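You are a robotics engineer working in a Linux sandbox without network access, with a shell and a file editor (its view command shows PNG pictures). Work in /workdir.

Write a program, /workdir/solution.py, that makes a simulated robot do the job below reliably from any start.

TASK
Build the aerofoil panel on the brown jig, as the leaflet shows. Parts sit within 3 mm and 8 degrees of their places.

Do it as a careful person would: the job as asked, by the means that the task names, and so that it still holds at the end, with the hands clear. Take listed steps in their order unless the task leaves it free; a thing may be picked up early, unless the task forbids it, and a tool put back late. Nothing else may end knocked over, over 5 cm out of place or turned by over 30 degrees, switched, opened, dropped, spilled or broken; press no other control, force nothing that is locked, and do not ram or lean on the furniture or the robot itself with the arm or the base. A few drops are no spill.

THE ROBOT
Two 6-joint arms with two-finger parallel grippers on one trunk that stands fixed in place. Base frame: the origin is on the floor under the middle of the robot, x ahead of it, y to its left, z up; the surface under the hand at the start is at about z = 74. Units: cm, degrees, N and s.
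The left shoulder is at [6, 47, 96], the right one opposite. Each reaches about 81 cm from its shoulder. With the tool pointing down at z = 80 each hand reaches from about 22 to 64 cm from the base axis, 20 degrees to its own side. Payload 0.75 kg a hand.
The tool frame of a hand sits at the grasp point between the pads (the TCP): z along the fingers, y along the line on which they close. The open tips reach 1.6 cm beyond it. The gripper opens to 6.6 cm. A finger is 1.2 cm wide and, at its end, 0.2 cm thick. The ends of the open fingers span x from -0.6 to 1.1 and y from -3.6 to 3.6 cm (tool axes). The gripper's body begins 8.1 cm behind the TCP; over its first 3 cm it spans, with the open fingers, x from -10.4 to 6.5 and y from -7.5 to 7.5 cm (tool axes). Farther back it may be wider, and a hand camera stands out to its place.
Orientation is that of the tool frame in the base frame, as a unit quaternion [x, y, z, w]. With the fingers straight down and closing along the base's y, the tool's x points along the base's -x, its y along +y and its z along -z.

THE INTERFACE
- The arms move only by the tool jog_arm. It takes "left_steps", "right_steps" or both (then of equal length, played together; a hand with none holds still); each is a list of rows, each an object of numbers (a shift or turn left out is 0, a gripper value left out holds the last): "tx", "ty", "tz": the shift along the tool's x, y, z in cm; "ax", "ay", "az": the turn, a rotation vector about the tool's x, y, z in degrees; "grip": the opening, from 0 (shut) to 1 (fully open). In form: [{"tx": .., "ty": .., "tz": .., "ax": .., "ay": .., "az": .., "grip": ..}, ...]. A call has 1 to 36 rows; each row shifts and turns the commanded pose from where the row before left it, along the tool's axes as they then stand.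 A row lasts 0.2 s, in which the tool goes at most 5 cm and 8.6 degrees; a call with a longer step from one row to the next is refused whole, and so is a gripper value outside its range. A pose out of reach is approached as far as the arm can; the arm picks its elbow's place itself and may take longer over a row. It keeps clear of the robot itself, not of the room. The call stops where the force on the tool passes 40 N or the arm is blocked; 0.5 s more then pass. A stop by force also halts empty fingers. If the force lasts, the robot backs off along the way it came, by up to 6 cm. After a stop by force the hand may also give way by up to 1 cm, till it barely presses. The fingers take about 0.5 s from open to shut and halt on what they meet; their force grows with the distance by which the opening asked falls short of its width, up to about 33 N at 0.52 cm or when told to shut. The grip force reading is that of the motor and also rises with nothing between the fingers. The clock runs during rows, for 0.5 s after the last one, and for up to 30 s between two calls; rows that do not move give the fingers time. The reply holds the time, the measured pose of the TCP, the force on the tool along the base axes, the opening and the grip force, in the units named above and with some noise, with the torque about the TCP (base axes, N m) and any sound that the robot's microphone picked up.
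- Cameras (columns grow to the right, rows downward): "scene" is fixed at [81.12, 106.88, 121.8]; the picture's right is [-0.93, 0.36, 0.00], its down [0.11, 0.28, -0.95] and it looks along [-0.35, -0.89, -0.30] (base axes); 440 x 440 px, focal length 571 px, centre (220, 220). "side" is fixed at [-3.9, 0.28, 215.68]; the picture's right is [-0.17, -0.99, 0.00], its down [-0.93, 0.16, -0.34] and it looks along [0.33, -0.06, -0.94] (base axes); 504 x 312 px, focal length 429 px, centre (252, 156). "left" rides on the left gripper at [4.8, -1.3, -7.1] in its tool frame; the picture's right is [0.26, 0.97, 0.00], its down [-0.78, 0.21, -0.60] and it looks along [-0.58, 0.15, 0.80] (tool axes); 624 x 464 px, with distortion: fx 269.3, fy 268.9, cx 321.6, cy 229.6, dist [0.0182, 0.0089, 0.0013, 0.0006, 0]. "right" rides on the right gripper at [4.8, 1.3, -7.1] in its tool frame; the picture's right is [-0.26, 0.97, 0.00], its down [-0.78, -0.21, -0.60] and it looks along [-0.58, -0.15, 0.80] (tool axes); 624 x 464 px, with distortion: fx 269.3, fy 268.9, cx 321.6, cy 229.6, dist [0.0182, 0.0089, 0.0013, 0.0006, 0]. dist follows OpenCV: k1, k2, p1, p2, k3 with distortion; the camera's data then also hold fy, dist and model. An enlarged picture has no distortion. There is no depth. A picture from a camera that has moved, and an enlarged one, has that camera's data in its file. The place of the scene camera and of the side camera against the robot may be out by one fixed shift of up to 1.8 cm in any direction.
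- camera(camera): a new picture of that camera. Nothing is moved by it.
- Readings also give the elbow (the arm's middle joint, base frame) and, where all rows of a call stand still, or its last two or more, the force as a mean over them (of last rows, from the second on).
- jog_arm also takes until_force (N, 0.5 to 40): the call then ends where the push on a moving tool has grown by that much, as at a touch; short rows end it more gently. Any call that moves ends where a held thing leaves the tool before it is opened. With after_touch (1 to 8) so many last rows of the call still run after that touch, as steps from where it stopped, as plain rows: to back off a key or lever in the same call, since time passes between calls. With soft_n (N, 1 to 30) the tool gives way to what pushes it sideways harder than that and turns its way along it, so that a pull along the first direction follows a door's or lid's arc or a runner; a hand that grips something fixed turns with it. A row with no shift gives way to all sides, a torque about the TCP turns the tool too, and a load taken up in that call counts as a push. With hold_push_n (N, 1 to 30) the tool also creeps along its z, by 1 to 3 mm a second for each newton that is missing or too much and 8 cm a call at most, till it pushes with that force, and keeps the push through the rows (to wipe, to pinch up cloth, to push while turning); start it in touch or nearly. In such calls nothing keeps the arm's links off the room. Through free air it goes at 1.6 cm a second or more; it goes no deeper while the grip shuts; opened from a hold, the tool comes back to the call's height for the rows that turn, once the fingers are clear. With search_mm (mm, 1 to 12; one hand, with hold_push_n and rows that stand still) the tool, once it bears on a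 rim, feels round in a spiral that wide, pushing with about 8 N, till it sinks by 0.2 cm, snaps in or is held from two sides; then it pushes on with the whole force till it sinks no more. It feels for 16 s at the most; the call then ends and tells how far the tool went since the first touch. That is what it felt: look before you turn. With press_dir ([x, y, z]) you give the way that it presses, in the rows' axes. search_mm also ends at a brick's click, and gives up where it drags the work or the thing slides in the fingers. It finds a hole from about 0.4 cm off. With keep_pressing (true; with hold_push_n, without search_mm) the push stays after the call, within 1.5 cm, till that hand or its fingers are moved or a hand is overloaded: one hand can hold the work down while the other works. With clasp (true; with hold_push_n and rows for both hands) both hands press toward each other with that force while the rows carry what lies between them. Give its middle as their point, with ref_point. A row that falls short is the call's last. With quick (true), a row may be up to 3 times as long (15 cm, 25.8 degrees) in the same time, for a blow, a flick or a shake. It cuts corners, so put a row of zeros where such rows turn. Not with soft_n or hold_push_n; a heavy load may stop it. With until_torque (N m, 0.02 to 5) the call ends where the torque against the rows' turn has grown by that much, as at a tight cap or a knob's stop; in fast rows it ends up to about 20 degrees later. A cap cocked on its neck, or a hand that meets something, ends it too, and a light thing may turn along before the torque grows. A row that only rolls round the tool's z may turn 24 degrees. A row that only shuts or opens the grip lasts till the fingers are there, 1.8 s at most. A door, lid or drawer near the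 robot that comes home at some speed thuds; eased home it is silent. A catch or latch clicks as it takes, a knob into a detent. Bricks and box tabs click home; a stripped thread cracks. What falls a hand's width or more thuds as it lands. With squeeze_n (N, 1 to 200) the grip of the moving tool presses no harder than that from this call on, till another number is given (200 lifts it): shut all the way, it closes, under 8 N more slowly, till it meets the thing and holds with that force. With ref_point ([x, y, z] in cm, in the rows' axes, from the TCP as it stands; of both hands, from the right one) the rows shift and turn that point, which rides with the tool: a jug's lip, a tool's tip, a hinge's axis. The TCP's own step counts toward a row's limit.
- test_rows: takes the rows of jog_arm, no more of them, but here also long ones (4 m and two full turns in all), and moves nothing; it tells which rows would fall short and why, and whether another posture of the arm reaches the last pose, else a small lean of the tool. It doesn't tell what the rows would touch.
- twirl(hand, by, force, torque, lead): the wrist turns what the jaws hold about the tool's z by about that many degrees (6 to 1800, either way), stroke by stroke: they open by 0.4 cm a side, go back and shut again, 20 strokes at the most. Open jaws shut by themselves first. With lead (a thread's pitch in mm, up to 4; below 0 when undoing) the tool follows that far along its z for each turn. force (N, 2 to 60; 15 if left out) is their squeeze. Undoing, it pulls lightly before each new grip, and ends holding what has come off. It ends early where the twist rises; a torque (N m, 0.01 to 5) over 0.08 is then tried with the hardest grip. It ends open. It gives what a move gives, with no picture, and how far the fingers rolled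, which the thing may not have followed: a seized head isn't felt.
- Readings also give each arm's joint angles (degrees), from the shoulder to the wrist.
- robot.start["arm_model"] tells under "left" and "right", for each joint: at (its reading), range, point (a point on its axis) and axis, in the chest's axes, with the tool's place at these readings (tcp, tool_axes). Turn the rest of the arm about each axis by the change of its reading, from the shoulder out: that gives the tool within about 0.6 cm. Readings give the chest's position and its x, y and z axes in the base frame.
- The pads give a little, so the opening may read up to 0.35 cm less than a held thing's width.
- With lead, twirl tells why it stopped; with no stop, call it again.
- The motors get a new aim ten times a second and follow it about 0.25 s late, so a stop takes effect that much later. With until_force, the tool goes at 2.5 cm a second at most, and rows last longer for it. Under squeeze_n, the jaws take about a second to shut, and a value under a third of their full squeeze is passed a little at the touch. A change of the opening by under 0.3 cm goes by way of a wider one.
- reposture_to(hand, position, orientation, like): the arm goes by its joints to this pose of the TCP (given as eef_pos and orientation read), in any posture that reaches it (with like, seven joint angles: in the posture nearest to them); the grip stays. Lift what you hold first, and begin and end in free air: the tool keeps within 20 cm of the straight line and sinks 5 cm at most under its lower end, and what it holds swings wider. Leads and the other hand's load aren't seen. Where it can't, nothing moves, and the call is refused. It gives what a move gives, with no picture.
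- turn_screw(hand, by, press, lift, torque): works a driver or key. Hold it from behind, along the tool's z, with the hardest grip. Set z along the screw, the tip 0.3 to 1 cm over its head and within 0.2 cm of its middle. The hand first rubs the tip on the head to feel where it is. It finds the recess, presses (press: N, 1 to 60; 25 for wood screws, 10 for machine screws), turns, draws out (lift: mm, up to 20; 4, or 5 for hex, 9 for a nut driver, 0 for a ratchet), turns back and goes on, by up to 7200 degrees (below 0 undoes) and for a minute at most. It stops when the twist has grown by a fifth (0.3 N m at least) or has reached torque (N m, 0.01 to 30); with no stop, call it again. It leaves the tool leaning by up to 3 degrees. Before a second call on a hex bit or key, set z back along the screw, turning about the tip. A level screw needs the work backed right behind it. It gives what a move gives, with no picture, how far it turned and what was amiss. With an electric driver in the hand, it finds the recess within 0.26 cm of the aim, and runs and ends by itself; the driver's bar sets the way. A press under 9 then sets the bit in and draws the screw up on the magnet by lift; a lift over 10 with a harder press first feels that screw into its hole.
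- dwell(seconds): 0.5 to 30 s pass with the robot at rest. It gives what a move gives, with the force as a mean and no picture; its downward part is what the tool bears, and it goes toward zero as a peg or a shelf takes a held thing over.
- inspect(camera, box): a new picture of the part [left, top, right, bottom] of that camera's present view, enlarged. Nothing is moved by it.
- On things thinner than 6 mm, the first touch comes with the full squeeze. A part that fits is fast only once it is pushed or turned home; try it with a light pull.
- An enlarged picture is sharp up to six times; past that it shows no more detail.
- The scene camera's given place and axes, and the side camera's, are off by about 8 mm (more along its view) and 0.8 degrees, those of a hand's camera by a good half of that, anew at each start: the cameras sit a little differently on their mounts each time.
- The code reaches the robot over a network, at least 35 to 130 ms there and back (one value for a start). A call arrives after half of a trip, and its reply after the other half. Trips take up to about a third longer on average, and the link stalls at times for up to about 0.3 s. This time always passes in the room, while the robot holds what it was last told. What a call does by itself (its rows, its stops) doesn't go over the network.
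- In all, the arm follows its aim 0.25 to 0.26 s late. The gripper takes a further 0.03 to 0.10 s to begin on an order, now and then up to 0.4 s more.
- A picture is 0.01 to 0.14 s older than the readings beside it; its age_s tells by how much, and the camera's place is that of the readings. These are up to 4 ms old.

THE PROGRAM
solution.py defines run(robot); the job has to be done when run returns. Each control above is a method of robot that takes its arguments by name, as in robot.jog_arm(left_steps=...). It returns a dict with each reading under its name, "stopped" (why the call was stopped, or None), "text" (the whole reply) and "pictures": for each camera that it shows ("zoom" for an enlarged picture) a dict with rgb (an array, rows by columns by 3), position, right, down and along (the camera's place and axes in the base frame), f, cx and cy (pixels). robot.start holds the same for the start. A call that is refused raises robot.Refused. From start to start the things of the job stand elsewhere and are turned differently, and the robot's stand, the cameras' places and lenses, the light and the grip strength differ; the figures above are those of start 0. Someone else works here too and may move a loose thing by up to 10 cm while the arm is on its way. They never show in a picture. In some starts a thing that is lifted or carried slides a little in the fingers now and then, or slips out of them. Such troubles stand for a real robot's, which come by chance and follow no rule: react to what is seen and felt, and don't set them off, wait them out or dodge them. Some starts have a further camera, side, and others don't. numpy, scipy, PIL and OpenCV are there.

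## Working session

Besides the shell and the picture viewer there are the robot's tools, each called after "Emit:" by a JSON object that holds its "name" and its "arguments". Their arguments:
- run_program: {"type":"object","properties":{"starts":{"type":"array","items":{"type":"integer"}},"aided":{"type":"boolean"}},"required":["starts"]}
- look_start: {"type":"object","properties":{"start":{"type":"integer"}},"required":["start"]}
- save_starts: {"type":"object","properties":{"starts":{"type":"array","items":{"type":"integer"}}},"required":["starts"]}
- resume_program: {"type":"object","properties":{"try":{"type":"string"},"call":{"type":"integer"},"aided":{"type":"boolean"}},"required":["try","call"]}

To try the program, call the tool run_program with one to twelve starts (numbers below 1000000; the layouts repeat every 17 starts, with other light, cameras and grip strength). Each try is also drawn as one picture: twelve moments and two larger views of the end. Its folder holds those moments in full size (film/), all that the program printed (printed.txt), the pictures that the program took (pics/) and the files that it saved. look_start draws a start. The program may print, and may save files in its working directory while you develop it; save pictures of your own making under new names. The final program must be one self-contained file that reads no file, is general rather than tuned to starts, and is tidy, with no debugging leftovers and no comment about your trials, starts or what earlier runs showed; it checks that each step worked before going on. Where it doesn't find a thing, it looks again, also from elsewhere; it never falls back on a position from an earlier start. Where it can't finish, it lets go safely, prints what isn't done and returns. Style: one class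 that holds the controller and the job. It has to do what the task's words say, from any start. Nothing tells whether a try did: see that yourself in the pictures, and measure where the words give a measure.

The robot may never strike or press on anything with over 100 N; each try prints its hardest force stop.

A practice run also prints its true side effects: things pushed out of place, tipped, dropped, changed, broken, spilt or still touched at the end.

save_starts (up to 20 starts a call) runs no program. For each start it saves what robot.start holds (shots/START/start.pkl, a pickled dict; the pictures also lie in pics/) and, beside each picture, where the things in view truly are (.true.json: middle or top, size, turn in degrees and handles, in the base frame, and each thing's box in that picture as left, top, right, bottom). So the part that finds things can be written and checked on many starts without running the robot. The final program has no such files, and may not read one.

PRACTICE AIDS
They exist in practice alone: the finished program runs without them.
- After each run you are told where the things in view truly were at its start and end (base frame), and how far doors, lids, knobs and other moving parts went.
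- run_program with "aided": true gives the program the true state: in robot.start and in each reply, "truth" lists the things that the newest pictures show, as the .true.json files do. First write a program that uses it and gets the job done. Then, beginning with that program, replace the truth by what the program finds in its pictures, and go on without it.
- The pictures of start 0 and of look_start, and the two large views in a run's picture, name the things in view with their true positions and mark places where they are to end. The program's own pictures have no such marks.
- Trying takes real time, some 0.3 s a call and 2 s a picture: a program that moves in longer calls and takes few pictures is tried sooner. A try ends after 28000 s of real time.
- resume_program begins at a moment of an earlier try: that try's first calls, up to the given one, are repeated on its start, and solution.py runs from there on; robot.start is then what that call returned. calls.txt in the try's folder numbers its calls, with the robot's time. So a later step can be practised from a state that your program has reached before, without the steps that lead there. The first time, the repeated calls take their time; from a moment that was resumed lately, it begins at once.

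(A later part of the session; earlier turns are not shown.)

Emit:
{"name": "run_program", "arguments": {"starts": [330,331,332,333,334,335,336,337,338,339,340,341]}}

```text
start 330: the program ran to its end; ended at 1493 s after 910 calls; force stops 0; side effects: none; picture: runs/047_start330/film.png
truly, at the start (base frame, cm): plywood rib middle [53.0, 29.1, 76.3], turned -90.0 degrees; plywood rib middle [53.0, 26.5, 76.3], turned -90.0 degrees; end rib middle [53.0, 23.9, 76.3], turned -90.0 degrees; plywood rib middle [53.0, 21.3, 76.3], turned -90.0 degrees; plywood rib middle [53.0, 18.7, 76.3], turned -90.0 degrees; plywood rib middle [53.0, 16.1, 76.3], turned -90.0 degrees; end rib middle [53.0, 13.5, 76.3], turned -90.0 degrees; plywood rib middle [53.0, 10.9, 76.3], turned -90.0 degrees; spruce spar middle [34.1, -13.0, 75.6], turned -90.0 degrees; spruce spar middle [40.1, -13.0, 75.6], turned -90.0 degrees; carbon tube middle [37.2, -13.0, 75.6], turned -90.0 degrees; foam nose block middle [32.7, -40.3, 75.3], turned -73.0 degrees; foam nose block middle [43.1, -40.3, 75.3], turned -13.0 degrees; foam nose block middle [56.3, -39.5, 75.3], turned 68.0 degrees; foam nose block middle [45.5, -51.7, 75.3], turned 119.0 degrees; foam nose block middle [42.5, -61.4, 75.3], turned -57.0 degrees
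truly, at the end (base frame, cm): plywood rib middle [54.5, -10.7, 76.5], turned -90.0 degrees; plywood rib middle [54.5, -6.1, 76.5], turned -90.0 degrees; end rib middle [54.5, 3.2, 76.5], turned -90.0 degrees; plywood rib middle [54.5, -1.5, 76.5], turned -90.0 degrees; plywood rib middle [54.5, -19.9, 76.5], turned -90.0 degrees; plywood rib middle [54.5, -15.3, 76.5], turned -90.0 degrees; end rib middle [54.5, -29.2, 76.5], turned -90.0 degrees; plywood rib middle [54.5, -24.5, 76.5], turned -90.0 degrees; spruce spar middle [51.0, -13.0, 76.2], turned 90.0 degrees; spruce spar middle [51.0, -13.0, 78.0], turned 90.0 degrees; carbon tube middle [57.2, -13.0, 77.1], turned 90.0 degrees; foam nose block middle [48.2, -3.8, 77.1], turned -90.0 degrees; foam nose block middle [48.3, -17.7, 77.1], turned -90.0 degrees; foam nose block middle [48.3, -26.7, 77.1], turned -90.0 degrees; foam nose block middle [48.2, -22.2, 77.1], turned -90.0 degrees; foam nose block middle [48.4, 0.8, 77.1], turned -90.0 degrees
jig [53.8 -13.3]  s:58 4:72 PS L 17:68 L PS L cpu 173 The panel is built.

start 331: the program ran to its end; ended at 1455 s after 921 calls; force stops 0; side effects: none; picture: runs/047_start331/film.png
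truly, at the start (base frame, cm): plywood rib middle [53.0, 29.1, 76.3], turned -90.0 degrees; plywood rib middle [53.0, 26.5, 76.3], turned -90.0 degrees; end rib middle [53.0, 23.9, 76.3], turned -90.0 degrees; plywood rib middle [53.0, 21.3, 76.3], turned -90.0 degrees; plywood rib middle [53.0, 18.7, 76.3], turned -90.0 degrees; plywood rib middle [53.0, 16.1, 76.3], turned -90.0 degrees; end rib middle [53.0, 13.5, 76.3], turned -90.0 degrees; plywood rib middle [53.0, 10.9, 76.3], turned -90.0 degrees; spruce spar middle [34.1, -13.0, 75.6], turned -90.0 degrees; spruce spar middle [40.1, -13.0, 75.6], turned -90.0 degrees; carbon tube middle [37.2, -13.0, 75.6], turned -90.0 degrees; foam nose block middle [34.1, -57.5, 75.3], turned 168.0 degrees; foam nose block middle [38.8, -36.0, 75.3], turned -19.0 degrees; foam nose block middle [74.7, -43.2, 75.3], turned 81.0 degrees; foam nose block middle [60.0, -49.7, 75.3], turned 81.0 degrees; foam nose block middle [70.9, -50.5, 75.3], turned -143.0 degrees
truly, at the end (base frame, cm): plywood rib middle [54.5, -15.3, 76.5], turned -90.0 degrees; plywood rib middle [54.5, -10.7, 76.5], turned -90.0 degrees; end rib middle [54.5, 3.2, 76.5], turned -90.0 degrees; plywood rib middle [54.5, -6.1, 76.5], turned -90.0 degrees; plywood rib middle [54.5, -1.5, 76.5], turned -90.0 degrees; plywood rib middle [54.5, -19.9, 76.5], turned -90.0 degrees; end rib middle [54.5, -29.2, 76.5], turned -90.0 degrees; plywood rib middle [54.5, -24.5, 76.5], turned -90.0 degrees; spruce spar middle [51.0, -12.9, 76.2], turned 90.0 degrees; spruce spar middle [51.1, -12.9, 78.0], turned 90.0 degrees; carbon tube middle [57.3, -12.9, 77.1], turned 90.0 degrees; foam nose block middle [48.3, -26.8, 77.1], turned -90.0 degrees;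 foam nose block middle [48.3, -22.3, 77.1], turned -90.0 degrees; foam nose block middle [48.3, 0.9, 77.1], turned -90.0 degrees; foam nose block middle [48.2, -17.7, 77.1], turned -90.0 degrees; foam nose block middle [48.3, -3.7, 77.1], turned -90.0 degrees
jig [54.5 -12.3]  s:57 G L P L 10:49!!!! P L 19:77! cpu 178 The panel is built.

start 332: the program ran to its end; ended at 2083 s after 1417 calls; force stops 0; side effects: none; picture: runs/047_start332/film.png
truly, at the start (base frame, cm): plywood rib middle [48.0, 29.1, 76.3], turned -90.0 degrees; plywood rib middle [48.0, 26.5, 76.3], turned -90.0 degrees; end rib middle [48.0, 23.9, 76.3], turned -90.0 degrees; plywood rib middle [48.0, 21.3, 76.3], turned -90.0 degrees; plywood rib middle [48.0, 18.7, 76.3], turned -90.0 degrees; plywood rib middle [48.0, 16.1, 76.3], turned -90.0 degrees; end rib middle [48.0, 13.5, 76.3], turned -90.0 degrees; plywood rib middle [48.0, 10.9, 76.3], turned -90.0 degrees; spruce spar middle [29.1, -13.0, 75.6], turned -90.0 degrees; spruce spar middle [35.1, -13.0, 75.6], turned -90.0 degrees; carbon tube middle [32.2, -13.0, 75.6], turned -90.0 degrees; foam nose block middle [36.4, -49.6, 75.3], turned -125.0 degrees; foam nose block middle [60.8, -58.5, 75.3], turned -176.0 degrees; foam nose block middle [38.0, -56.5, 75.3], turned 81.0 degrees; foam nose block middle [48.7, -46.0, 75.3], turned -155.0 degrees; foam nose block middle [48.1, -54.4, 75.3], turned 103.0 degrees
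truly, at the end (base frame, cm): plywood rib middle [49.5, -19.9, 76.5], turned -90.0 degrees; plywood rib middle [49.5, -15.3, 76.5], turned -90.0 degrees; end rib middle [49.5, 3.2, 76.5], turned -90.0 degrees; plywood rib middle [49.5, -10.7, 76.5], turned -90.0 degrees; plywood rib middle [49.5, -6.1, 76.5], turned -90.0 degrees; plywood rib middle [49.5, -1.5, 76.5], turned -90.0 degrees; end rib middle [49.5, -29.2, 76.5], turned -90.0 degrees; plywood rib middle [49.5, -24.5, 76.5], turned -90.0 degrees; spruce spar middle [46.0, -13.0, 76.2], turned -90.0 degrees; spruce spar middle [46.0, -12.9, 78.0], turned -90.0 degrees; carbon tube middle [52.2, -12.9, 77.1], turned -90.0 degrees; foam nose block middle [43.3, 0.9, 77.1], turned -90.0 degrees; foam nose block middle [43.3, -26.9, 77.1], turned -90.0 degrees; foam nose block middle [43.3, -3.7, 77.1], turned -90.0 degrees; foam nose block middle [43.1, -8.3, 77.1], turned -90.0 degrees; foam nose block middle [43.3, -22.3, 77.1], turned -90.0 degrees
jig [49.5 -12.7]  s:59 1:435!!!!!! 2:232!!! L P L 17:37!! L L L L P L cpu 271 The panel is built.

start 333: the program ran to its end; ended at 1330 s after 902 calls; force stops 0; side effects: none; picture: runs/047_start333/film.png
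truly, at the start (base frame, cm): plywood rib middle [48.0, 34.1, 76.3], turned -90.0 degrees; plywood rib middle [48.0, 31.5, 76.3], turned -90.0 degrees; end rib middle [48.0, 28.9, 76.3], turned -90.0 degrees; plywood rib middle [48.0, 26.3, 76.3], turned -90.0 degrees; plywood rib middle [48.0, 23.7, 76.3], turned -90.0 degrees; plywood rib middle [48.0, 21.1, 76.3], turned -90.0 degrees; end rib middle [48.0, 18.5, 76.3], turned -90.0 degrees; plywood rib middle [48.0, 15.9, 76.3], turned -90.0 degrees; spruce spar middle [28.0, -8.1, 75.2], turned -96.0 degrees; spruce spar middle [35.1, -8.0, 75.6], turned -90.0 degrees; carbon tube middle [32.2, -8.0, 75.6], turned -90.0 degrees; foam nose block middle [38.4, -58.1, 75.3], turned -8.0 degrees; foam nose block middle [61.8, -47.4, 75.3], turned 93.0 degrees; foam nose block middle [46.5, -48.7, 75.3], turned -149.0 degrees; foam nose block middle [37.7, -38.2, 75.3], turned 34.0 degrees; foam nose block middle [48.2, -32.7, 75.3], turned 7.0 degrees
truly, at the end (base frame, cm): plywood rib middle [49.5, -19.5, 76.5], turned -90.0 degrees; plywood rib middle [49.5, -14.9, 76.5], turned -90.0 degrees; end rib middle [49.5, 8.2, 76.5], turned -90.0 degrees; plywood rib middle [49.5, -10.3, 76.5], turned -90.0 degrees; plywood rib middle [49.5, 3.5, 76.5], turned -90.0 degrees; plywood rib middle [49.5, -1.1, 76.5], turned -90.0 degrees; end rib middle [49.5, -24.2, 76.5], turned -90.0 degrees; plywood rib middle [49.5, -5.7, 76.5], turned -90.0 degrees; spruce spar middle [46.0, -7.9, 76.2], turned 90.0 degrees; spruce spar middle [46.1, -7.9, 78.0], turned -90.0 degrees; carbon tube middle [52.2, -7.9, 77.1], turned 90.0 degrees; foam nose block middle [43.3, 1.3, 77.1], turned -90.0 degrees; foam nose block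 middle [43.4, -3.3, 77.1], turned -90.0 degrees; foam nose block middle [43.2, -12.7, 77.1], turned -90.0 degrees; foam nose block middle [43.3, -17.3, 77.1], turned -90.0 degrees; foam nose block middle [43.3, -21.8, 77.1], turned -90.0 degrees
jig [48.8 -8.0]  s:57 P L 17:63 P L L PS L L cpu 177 The panel is built.

start 334: the program ran to its end; ended at 1299 s after 826 calls; force stops 0; side effects: none; picture: runs/047_start334/film.png
truly, at the start (base frame, cm): plywood rib middle [48.0, 34.1, 76.3], turned -90.0 degrees; plywood rib middle [48.0, 31.5, 76.3], turned -90.0 degrees; end rib middle [48.0, 28.9, 76.3], turned -90.0 degrees; plywood rib middle [48.0, 26.3, 76.3], turned -90.0 degrees; plywood rib middle [48.0, 23.7, 76.3], turned -90.0 degrees; plywood rib middle [48.0, 21.1, 76.3], turned -90.0 degrees; end rib middle [48.0, 18.5, 76.3], turned -90.0 degrees; plywood rib middle [48.0, 15.9, 76.3], turned -90.0 degrees; spruce spar middle [25.5, -11.4, 74.4], turned -90.0 degrees; spruce spar middle [35.1, -8.0, 75.6], turned -90.0 degrees; carbon tube middle [32.2, -8.0, 75.6], turned -90.0 degrees; foam nose block middle [38.6, -53.0, 75.3], turned 3.0 degrees; foam nose block middle [69.1, -39.3, 75.3], turned 17.0 degrees; foam nose block middle [50.4, -52.1, 75.3], turned -120.0 degrees; foam nose block middle [44.1, -33.7, 75.3], turned 31.0 degrees; foam nose block middle [52.7, -34.9, 75.3], turned -104.0 degrees
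truly, at the end (base frame, cm): plywood rib middle [49.5, -19.5, 76.5], turned -90.0 degrees; plywood rib middle [49.5, -14.9, 76.5], turned -90.0 degrees; end rib middle [49.5, 8.2, 76.5], turned -90.0 degrees; plywood rib middle [49.5, -10.3, 76.5], turned -90.0 degrees; plywood rib middle [49.5, 3.5, 76.5], turned -90.0 degrees; plywood rib middle [49.5, -1.1, 76.5], turned -90.0 degrees; end rib middle [49.5, -24.2, 76.5], turned -90.0 degrees; plywood rib middle [49.5, -5.7, 76.5], turned -90.0 degrees; spruce spar middle [46.1, -8.0, 78.0], turned 90.0 degrees; spruce spar middle [46.0, -7.9, 76.2], turned 90.0 degrees; carbon tube middle [52.2, -7.8, 77.1], turned 90.0 degrees; foam nose block middle [43.3, 1.3, 77.1], turned -90.0 degrees; foam nose block middle [43.3, 5.9, 77.1], turned -90.0 degrees; foam nose block middle [43.3, -17.2, 77.1], turned -90.0 degrees; foam nose block middle [43.3, -21.8, 77.1], turned -90.0 degrees; foam nose block middle [43.3, -12.6, 77.1], turned -90.0 degrees
jig [49.4 -7.4]  s:57 P L PS L L 16:39!! 17:49!! cpu 168 The panel is built.

start 335: the program ran to its end; ended at 1231 s after 858 calls; force stops 0; side effects: none; picture: runs/047_start335/film.png
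truly, at the start (base frame, cm): plywood rib middle [48.0, 34.1, 76.3], turned -90.0 degrees; plywood rib middle [48.0, 31.5, 76.3], turned -90.0 degrees; end rib middle [48.0, 28.9, 76.3], turned -90.0 degrees; plywood rib middle [48.0, 26.3, 76.3], turned -90.0 degrees; plywood rib middle [48.0, 23.7, 76.3], turned -90.0 degrees; plywood rib middle [48.0, 21.1, 76.3], turned -90.0 degrees; end rib middle [48.0, 18.5, 76.3], turned -90.0 degrees; plywood rib middle [48.0, 15.9, 76.3], turned -90.0 degrees; spruce spar middle [29.1, -8.0, 75.6], turned -90.0 degrees; spruce spar middle [36.6, -4.5, 75.2], turned -96.0 degrees; carbon tube middle [32.2, -8.0, 75.6], turned -90.0 degrees; foam nose block middle [48.4, -37.5, 75.3], turned 100.0 degrees; foam nose block middle [54.5, -47.7, 75.3], turned -70.0 degrees; foam nose block middle [43.0, -49.9, 75.3], turned -137.0 degrees; foam nose block middle [28.3, -41.5, 75.3], turned -1.0 degrees; foam nose block middle [59.1, -35.6, 75.3], turned 87.0 degrees
truly, at the end (base frame, cm): plywood rib middle [49.5, -19.5, 76.5], turned -90.0 degrees; plywood rib middle [49.5, -14.9, 76.5], turned -90.0 degrees; end rib middle [49.5, 8.2, 76.5], turned -90.0 degrees; plywood rib middle [49.5, -10.3, 76.5], turned -90.0 degrees; plywood rib middle [49.5, 3.5, 76.5], turned -90.0 degrees; plywood rib middle [49.5, -1.1, 76.5], turned -90.0 degrees; end rib middle [49.5, -24.2, 76.5], turned -90.0 degrees; plywood rib middle [49.5, -5.7, 76.5], turned -90.0 degrees; spruce spar middle [46.0, -7.9, 76.2], turned 90.0 degrees; spruce spar middle [46.0, -8.1, 78.0], turned -90.0 degrees; carbon tube middle [52.2, -7.9, 77.1], turned 90.0 degrees; foam nose block middle [43.3, -17.2, 77.1], turned -90.0 degrees; foam nose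 block middle [43.1, -21.8, 77.1], turned -90.0 degrees; foam nose block middle [43.3, -12.7, 77.1], turned -90.0 degrees; foam nose block middle [43.3, 1.3, 77.1], turned -90.0 degrees; foam nose block middle [43.2, 5.9, 77.1], turned -90.0 degrees
jig [49.3 -7.7]  s:59 P L P L P L L P L cpu 161 The panel is built.

start 336: the program ran to its end; ended at 1374 s after 902 calls; force stops 0; side effects: none; picture: runs/047_start336/film.png
truly, at the start (base frame, cm): plywood rib middle [48.0, 34.1, 76.3], turned -90.0 degrees; plywood rib middle [48.0, 31.5, 76.3], turned -90.0 degrees; end rib middle [48.0, 28.9, 76.3], turned -90.0 degrees; plywood rib middle [48.0, 26.3, 76.3], turned -90.0 degrees; plywood rib middle [48.0, 23.7, 76.3], turned -90.0 degrees; plywood rib middle [48.0, 21.1, 76.3], turned -90.0 degrees; end rib middle [48.0, 18.5, 76.3], turned -90.0 degrees; plywood rib middle [48.0, 15.9, 76.3], turned -90.0 degrees; spruce spar middle [29.1, -8.0, 75.6], turned -90.0 degrees; spruce spar middle [36.4, -11.6, 75.6], turned -90.0 degrees; carbon tube middle [32.2, -8.0, 75.6], turned -90.0 degrees; foam nose block middle [58.2, -48.7, 75.3], turned 22.0 degrees; foam nose block middle [46.5, -32.6, 75.3], turned 5.0 degrees; foam nose block middle [32.4, -51.1, 75.3], turned -29.0 degrees; foam nose block middle [40.4, -55.1, 75.3], turned -4.0 degrees; foam nose block middle [42.7, -39.5, 75.3], turned 0.0 degrees
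truly, at the end (base frame, cm): plywood rib middle [49.5, -14.9, 76.5], turned -90.0 degrees; plywood rib middle [49.5, -10.3, 76.5], turned -90.0 degrees; end rib middle [49.5, 8.2, 76.5], turned -90.0 degrees; plywood rib middle [49.5, 3.5, 76.5], turned -90.0 degrees; plywood rib middle [49.5, -1.1, 76.5], turned -90.0 degrees; plywood rib middle [49.5, -5.7, 76.5], turned -90.0 degrees; end rib middle [49.5, -24.2, 76.5], turned -90.0 degrees; plywood rib middle [49.5, -19.5, 76.5], turned -90.0 degrees; spruce spar middle [46.0, -7.9, 76.2], turned 90.0 degrees; spruce spar middle [46.1, -8.0, 78.0], turned 90.0 degrees; carbon tube middle [52.2, -8.1, 77.1], turned 90.0 degrees; foam nose block middle [43.2, -3.3, 77.1], turned -90.0 degrees; foam nose block middle [43.4, -21.8, 77.1], turned -90.0 degrees; foam nose block middle [43.2, 1.2, 77.1], turned -90.0 degrees; foam nose block middle [43.2, 5.9, 77.1], turned -90.0 degrees; foam nose block middle [43.2, -17.3, 77.1], turned -90.0 degrees
jig [49.2 -8.0]  s:59 P L P L L 17:75 P L L PS L cpu 176 The panel is built.

start 337: the program ran to its end; ended at 1382 s after 888 calls; force stops 0; side effects: none; picture: runs/047_start337/film.png
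truly, at the start (base frame, cm): plywood rib middle [53.0, 29.1, 76.3], turned -90.0 degrees; plywood rib middle [53.0, 26.5, 76.3], turned -90.0 degrees; end rib middle [53.0, 23.9, 76.3], turned -90.0 degrees; plywood rib middle [53.0, 21.3, 76.3], turned -90.0 degrees; plywood rib middle [53.0, 18.7, 76.3], turned -90.0 degrees; plywood rib middle [53.0, 16.1, 76.3], turned -90.0 degrees; end rib middle [53.0, 13.5, 76.3], turned -90.0 degrees; plywood rib middle [53.0, 10.9, 76.3], turned -90.0 degrees; spruce spar middle [34.1, -13.0, 75.6], turned -90.0 degrees; spruce spar middle [40.1, -13.0, 75.6], turned -90.0 degrees; carbon tube middle [37.2, -13.0, 75.6], turned -90.0 degrees; foam nose block middle [48.4, -61.4, 75.3], turned 30.0 degrees; foam nose block middle [57.7, -40.3, 75.3], turned 21.0 degrees; foam nose block middle [40.4, -59.4, 75.3], turned -64.0 degrees; foam nose block middle [61.3, -58.2, 75.3], turned -170.0 degrees; foam nose block middle [54.4, -48.5, 75.3], turned 146.0 degrees
truly, at the end (base frame, cm): plywood rib middle [54.5, -15.3, 76.5], turned -90.0 degrees; plywood rib middle [54.5, -10.7, 76.5], turned -90.0 degrees; end rib middle [54.5, 3.2, 76.5], turned -90.0 degrees; plywood rib middle [54.5, -6.1, 76.5], turned -90.0 degrees; plywood rib middle [54.5, -1.5, 76.5], turned -90.0 degrees; plywood rib middle [54.5, -19.9, 76.5], turned -90.0 degrees; end rib middle [54.5, -29.2, 76.5], turned -90.0 degrees; plywood rib middle [54.5, -24.5, 76.5], turned -90.0 degrees; spruce spar middle [51.0, -12.9, 76.2], turned 90.0 degrees; spruce spar middle [51.1, -13.0, 78.0], turned -90.0 degrees; carbon tube middle [57.2, -13.0, 77.1], turned 90.0 degrees; foam nose block middle [48.2, -3.8, 77.1], turned -90.0 degrees;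 foam nose block middle [48.3, -8.4, 77.1], turned -90.0 degrees; foam nose block middle [48.2, 0.8, 77.1], turned -90.0 degrees; foam nose block middle [48.2, -17.6, 77.1], turned -90.0 degrees; foam nose block middle [48.3, -22.2, 77.1], turned -90.0 degrees
jig [54.5 -13.0]  s:57 P L 4:64 L PS L cpu 176 The panel is built.

start 338: the program ran to its end; ended at 1524 s after 983 calls; force stops 0; side effects: none; picture: runs/047_start338/film.png
truly, at the start (base frame, cm): plywood rib middle [58.0, 34.1, 76.3], turned -90.0 degrees; plywood rib middle [58.0, 31.5, 76.3], turned -90.0 degrees; end rib middle [58.0, 28.9, 76.3], turned -90.0 degrees; plywood rib middle [58.0, 26.3, 76.3], turned -90.0 degrees; plywood rib middle [58.0, 23.7, 76.3], turned -90.0 degrees; plywood rib middle [58.0, 21.1, 76.3], turned -90.0 degrees; end rib middle [58.0, 18.5, 76.3], turned -90.0 degrees; plywood rib middle [58.0, 15.9, 76.3], turned -90.0 degrees; spruce spar middle [39.1, -8.0, 75.6], turned -90.0 degrees; spruce spar middle [45.1, -8.0, 75.6], turned -90.0 degrees; carbon tube middle [42.2, -8.0, 75.6], turned -90.0 degrees; foam nose block middle [49.1, -43.2, 75.3], turned 100.0 degrees; foam nose block middle [70.0, -31.6, 75.3], turned 56.0 degrees; foam nose block middle [71.2, -50.7, 75.3], turned -61.0 degrees; foam nose block middle [53.0, -34.1, 75.3], turned -147.0 degrees; foam nose block middle [40.2, -34.8, 75.3], turned 8.0 degrees
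truly, at the end (base frame, cm): plywood rib middle [59.5, -19.5, 76.5], turned -90.0 degrees; plywood rib middle [59.5, -14.9, 76.5], turned -90.0 degrees; end rib middle [59.5, -24.2, 76.5], turned -90.0 degrees; plywood rib middle [59.5, -10.3, 76.5], turned -90.0 degrees; plywood rib middle [59.5, -5.7, 76.5], turned -90.0 degrees; plywood rib middle [59.5, 3.5, 76.5], turned -90.0 degrees; end rib middle [59.5, 8.2, 76.5], turned -90.0 degrees; plywood rib middle [59.5, -1.1, 76.5], turned -90.0 degrees; spruce spar middle [56.0, -8.1, 76.2], turned -90.0 degrees; spruce spar middle [56.0, -8.0, 78.0], turned -90.0 degrees; carbon tube middle [62.3, -8.0, 77.1], turned -90.0 degrees; foam nose block middle [53.3, -17.2, 77.1], turned -90.0 degrees; foam nose block middle [53.2, 5.8, 77.1], turned -90.0 degrees; foam nose block middle [53.3, -3.3, 77.1], turned -90.0 degrees; foam nose block middle [53.3, -21.8, 77.1], turned -90.0 degrees; foam nose block middle [53.3, -12.5, 77.1], turned -90.0 degrees
jig [59.6 -7.8]  s:59 P L 14:68 16:53!! 17:88 18:61 cpu 188 The panel is built.

start 339: the program ran to its end; ended at 93 s after 75 calls; force stops 0; side effects: none; picture: runs/047_start339/film.png
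truly, at the start (base frame, cm): plywood rib middle [48.0, 29.1, 76.3], turned -90.0 degrees; plywood rib middle [48.0, 26.5, 76.3], turned -90.0 degrees; end rib middle [48.0, 23.9, 76.3], turned -90.0 degrees; plywood rib middle [48.0, 21.3, 76.3], turned -90.0 degrees; plywood rib middle [48.0, 18.7, 76.3], turned -90.0 degrees; plywood rib middle [48.0, 16.1, 76.3], turned -90.0 degrees; end rib middle [48.0, 13.5, 76.3], turned -90.0 degrees; plywood rib middle [48.0, 10.9, 76.3], turned -90.0 degrees; spruce spar middle [26.9, -12.5, 74.4], turned -91.0 degrees; spruce spar middle [35.1, -13.0, 75.6], turned -90.0 degrees; carbon tube middle [32.2, -13.0, 75.6], turned -90.0 degrees; foam nose block middle [57.6, -52.2, 75.3], turned -102.0 degrees; foam nose block middle [37.1, -42.0, 75.3], turned 103.0 degrees; foam nose block middle [28.5, -46.0, 75.3], turned -74.0 degrees; foam nose block middle [62.5, -43.1, 75.3], turned -137.0 degrees; foam nose block middle [53.4, -62.4, 75.3], turned -35.0 degrees
truly, at the end (base frame, cm): plywood rib middle [48.0, 29.1, 76.3], turned -90.0 degrees; plywood rib middle [48.0, 26.5, 76.3], turned -90.0 degrees; end rib middle [48.0, 23.9, 76.3], turned -90.0 degrees; plywood rib middle [48.0, 21.3, 76.3], turned -90.0 degrees; plywood rib middle [48.0, 18.7, 76.3], turned -90.0 degrees; plywood rib middle [48.0, 16.1, 76.3], turned -90.0 degrees; end rib middle [48.0, 13.5, 76.3], turned -90.0 degrees; plywood rib middle [48.0, 10.9, 76.3], turned -90.0 degrees; spruce spar middle [26.9, -12.5, 74.4], turned -91.0 degrees; spruce spar middle [35.1, -13.0, 75.6], turned -90.0 degrees; carbon tube middle [32.2, -13.0, 75.6], turned -90.0 degrees; foam nose block middle [57.6, -52.2, 75.3], turned -102.0 degrees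; foam nose block middle [37.1, -42.0, 75.3], turned 103.0 degrees; foam nose block middle [28.5, -46.0, 75.3], turned -74.0 degrees; foam nose block middle [62.5, -43.1, 75.3], turned -137.0 degrees; foam nose block middle [53.4, -62.4, 75.3], turned -35.0 degrees
jig [50.0 -13.2]  cpu 5 Not done: spruce spar (part 1), end rib (part 2), plywood rib (part 3)

start 340: the program ran to its end; ended at 1311 s after 831 calls; force stops 0; side effects: none; picture: runs/047_start340/film.png
truly, at the start (base frame, cm): plywood rib middle [48.0, 34.1, 76.3], turned -90.0 degrees; plywood rib middle [48.0, 31.5, 76.3], turned -90.0 degrees; end rib middle [48.0, 28.9, 76.3], turned -90.0 degrees; plywood rib middle [48.0, 26.3, 76.3], turned -90.0 degrees; plywood rib middle [48.0, 23.7, 76.3], turned -90.0 degrees; plywood rib middle [48.0, 21.1, 76.3], turned -90.0 degrees; end rib middle [48.0, 18.5, 76.3], turned -90.0 degrees; plywood rib middle [48.0, 15.9, 76.3], turned -90.0 degrees; spruce spar middle [26.0, -8.5, 74.4], turned -88.0 degrees; spruce spar middle [35.1, -8.0, 75.6], turned -90.0 degrees; carbon tube middle [32.2, -8.0, 75.6], turned -90.0 degrees; foam nose block middle [58.3, -56.4, 75.3], turned -106.0 degrees; foam nose block middle [71.0, -41.4, 75.3], turned 154.0 degrees; foam nose block middle [33.4, -57.6, 75.3], turned 123.0 degrees; foam nose block middle [57.2, -36.3, 75.3], turned 99.0 degrees; foam nose block middle [42.7, -57.1, 75.3], turned 92.0 degrees
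truly, at the end (base frame, cm): plywood rib middle [49.5, -14.9, 76.5], turned -90.0 degrees; plywood rib middle [49.5, -10.3, 76.5], turned -90.0 degrees; end rib middle [49.5, 8.2, 76.5], turned -90.0 degrees; plywood rib middle [49.5, 3.5, 76.5], turned -90.0 degrees; plywood rib middle [49.5, -1.1, 76.5], turned -90.0 degrees; plywood rib middle [49.5, -5.7, 76.5], turned -90.0 degrees; end rib middle [49.5, -24.2, 76.5], turned -90.0 degrees; plywood rib middle [49.5, -19.5, 76.5], turned -90.0 degrees; spruce spar middle [46.0, -8.0, 78.0], turned -90.0 degrees; spruce spar middle [46.0, -8.0, 76.2], turned 90.0 degrees; carbon tube middle [52.2, -8.0, 77.1], turned 90.0 degrees; foam nose block middle [43.2, 5.9, 77.1], turned -90.0 degrees; foam nose block middle [43.3, 1.2, 77.1], turned -90.0 degrees; foam nose block middle [43.2, -3.3, 77.1], turned -90.0 degrees; foam nose block middle [43.2, -17.2, 77.1], turned -90.0 degrees; foam nose block middle [43.2, -12.6, 77.1], turned -90.0 degrees
jig [49.8 -7.9]  s:57 P L PS L cpu 167 The panel is built.

start 341: the program ran to its end; ended at 1324 s after 873 calls; force stops 0; side effects: none; picture: runs/047_start341/film.png
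truly, at the start (base frame, cm): plywood rib middle [48.0, 34.1, 76.3], turned -90.0 degrees; plywood rib middle [48.0, 31.5, 76.3], turned -90.0 degrees; end rib middle [48.0, 28.9, 76.3], turned -90.0 degrees; plywood rib middle [48.0, 26.3, 76.3], turned -90.0 degrees; plywood rib middle [48.0, 23.7, 76.3], turned -90.0 degrees; plywood rib middle [48.0, 21.1, 76.3], turned -90.0 degrees; end rib middle [48.0, 18.5, 76.3], turned -90.0 degrees; plywood rib middle [48.0, 15.9, 76.3], turned -90.0 degrees; spruce spar middle [26.6, -11.5, 74.4], turned -90.0 degrees; spruce spar middle [37.1, -3.7, 75.1], turned -93.0 degrees; carbon tube middle [32.2, -8.0, 75.6], turned -90.0 degrees; foam nose block middle [59.4, -41.7, 75.3], turned 14.0 degrees; foam nose block middle [51.4, -33.9, 75.3], turned 23.0 degrees; foam nose block middle [50.3, -50.4, 75.3], turned -97.0 degrees; foam nose block middle [33.4, -30.3, 75.3], turned 157.0 degrees; foam nose block middle [49.2, -43.1, 75.3], turned -142.0 degrees
truly, at the end (base frame, cm): plywood rib middle [49.5, -19.5, 76.5], turned -90.0 degrees; plywood rib middle [49.5, -10.3, 76.5], turned -90.0 degrees; end rib middle [49.5, 8.2, 76.5], turned -90.0 degrees; plywood rib middle [49.5, -14.9, 76.5], turned -90.0 degrees; plywood rib middle [49.5, 3.5, 76.5], turned -90.0 degrees; plywood rib middle [49.5, -1.1, 76.5], turned -90.0 degrees; end rib middle [49.5, -24.2, 76.5], turned -90.0 degrees; plywood rib middle [49.5, -5.7, 76.5], turned -90.0 degrees; spruce spar middle [46.1, -7.9, 78.0], turned 90.0 degrees; spruce spar middle [46.0, -8.0, 76.2], turned -90.0 degrees; carbon tube middle [52.2, -7.9, 77.1], turned 90.0 degrees; foam nose block middle [43.2, -21.8, 77.1], turned -90.0 degrees; foam nose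 block middle [43.3, -17.3, 77.1], turned -90.0 degrees; foam nose block middle [43.1, 5.8, 77.1], turned -90.0 degrees; foam nose block middle [43.3, -12.7, 77.1], turned -90.0 degrees; foam nose block middle [43.3, -3.3, 77.1], turned -90.0 degrees
jig [48.9 -8.0]  s:57 0:89 P L 15:48!! L cpu 168 The panel is built.
```

```bash
cd /workdir; cat runs/047_start339/trace.txt | cut -c1-200 | head -60; cat runs/047_start339/printed.txt; ls runs/047_start339/pics | tr '\n' ' '; tail -30 runs/047_start339/calls.txt | cut -c1-160
```

```text
jig [50.0 -13.2]  cpu 5 Not done: spruce spar (part 1), end rib (part 2), plywood rib (part 3)
000_left.json 000_left.png 000_right.json 000_right.png 000_scene.json 000_scene.png 000_side.json 000_side.png 006_right.json 006_right.png 009_right.json 009_right.png 011_right.json 011_right.png 013_right.json 013_right.png 016_right.json 016_right.png 018_right.json 018_right.png 021_right.json 021_right.png 023_right.json 023_right.png 027_left.json 027_left.png 030_left.json 030_left.png 032_left.json 032_left.png 034_left.json 034_left.png 037_left.json 037_left.png 039_left.json 039_left.png 041_left.json 041_left.png 044_left.json 044_left.png 046_left.json 046_left.png 048_left.json 048_left.png 051_left.json 051_left.png 053_left.json 053_left.png 055_left.json 055_left.png 058_left.json 058_left.png 060_left.json 060_left.png 062_left.json 062_left.png 065_left.json 065_left.png 067_left.json 067_left.png 069_left.json 069_left.png 071_left.json 071_left.png 074_left.json 074_left.png 076_left.json 076_left.png 078_left.json 078_left.png 081_left.json 081_left.png 083_left.json 083_left.png 085_left.json 085_left.png 088_left.json 088_left.png 46 64.6 s camera
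47 66.1 s jog_arm
48 66.2 s camera
49 67.8 s jog_arm
50 67.9 s camera
51 69.5 s jog_arm
52 69.6 s camera
53 71.2 s jog_arm
54 71.3 s camera
55 72.8 s jog_arm
56 73.0 s camera
57 74.5 s jog_arm
58 74.6 s camera
59 76.2 s jog_arm
60 76.3 s camera
61 77.6 s jog_arm
62 77.7 s camera
63 79.3 s jog_arm
64 79.5 s camera
65 81.0 s jog_arm
66 81.1 s camera
67 82.7 s jog_arm
68 82.8 s camera
69 84.6 s jog_arm
70 84.7 s camera
71 86.2 s jog_arm
72 86.4 s camera
73 87.9 s jog_arm
74 88.1 s camera
75 93.1 s jog_arm
```

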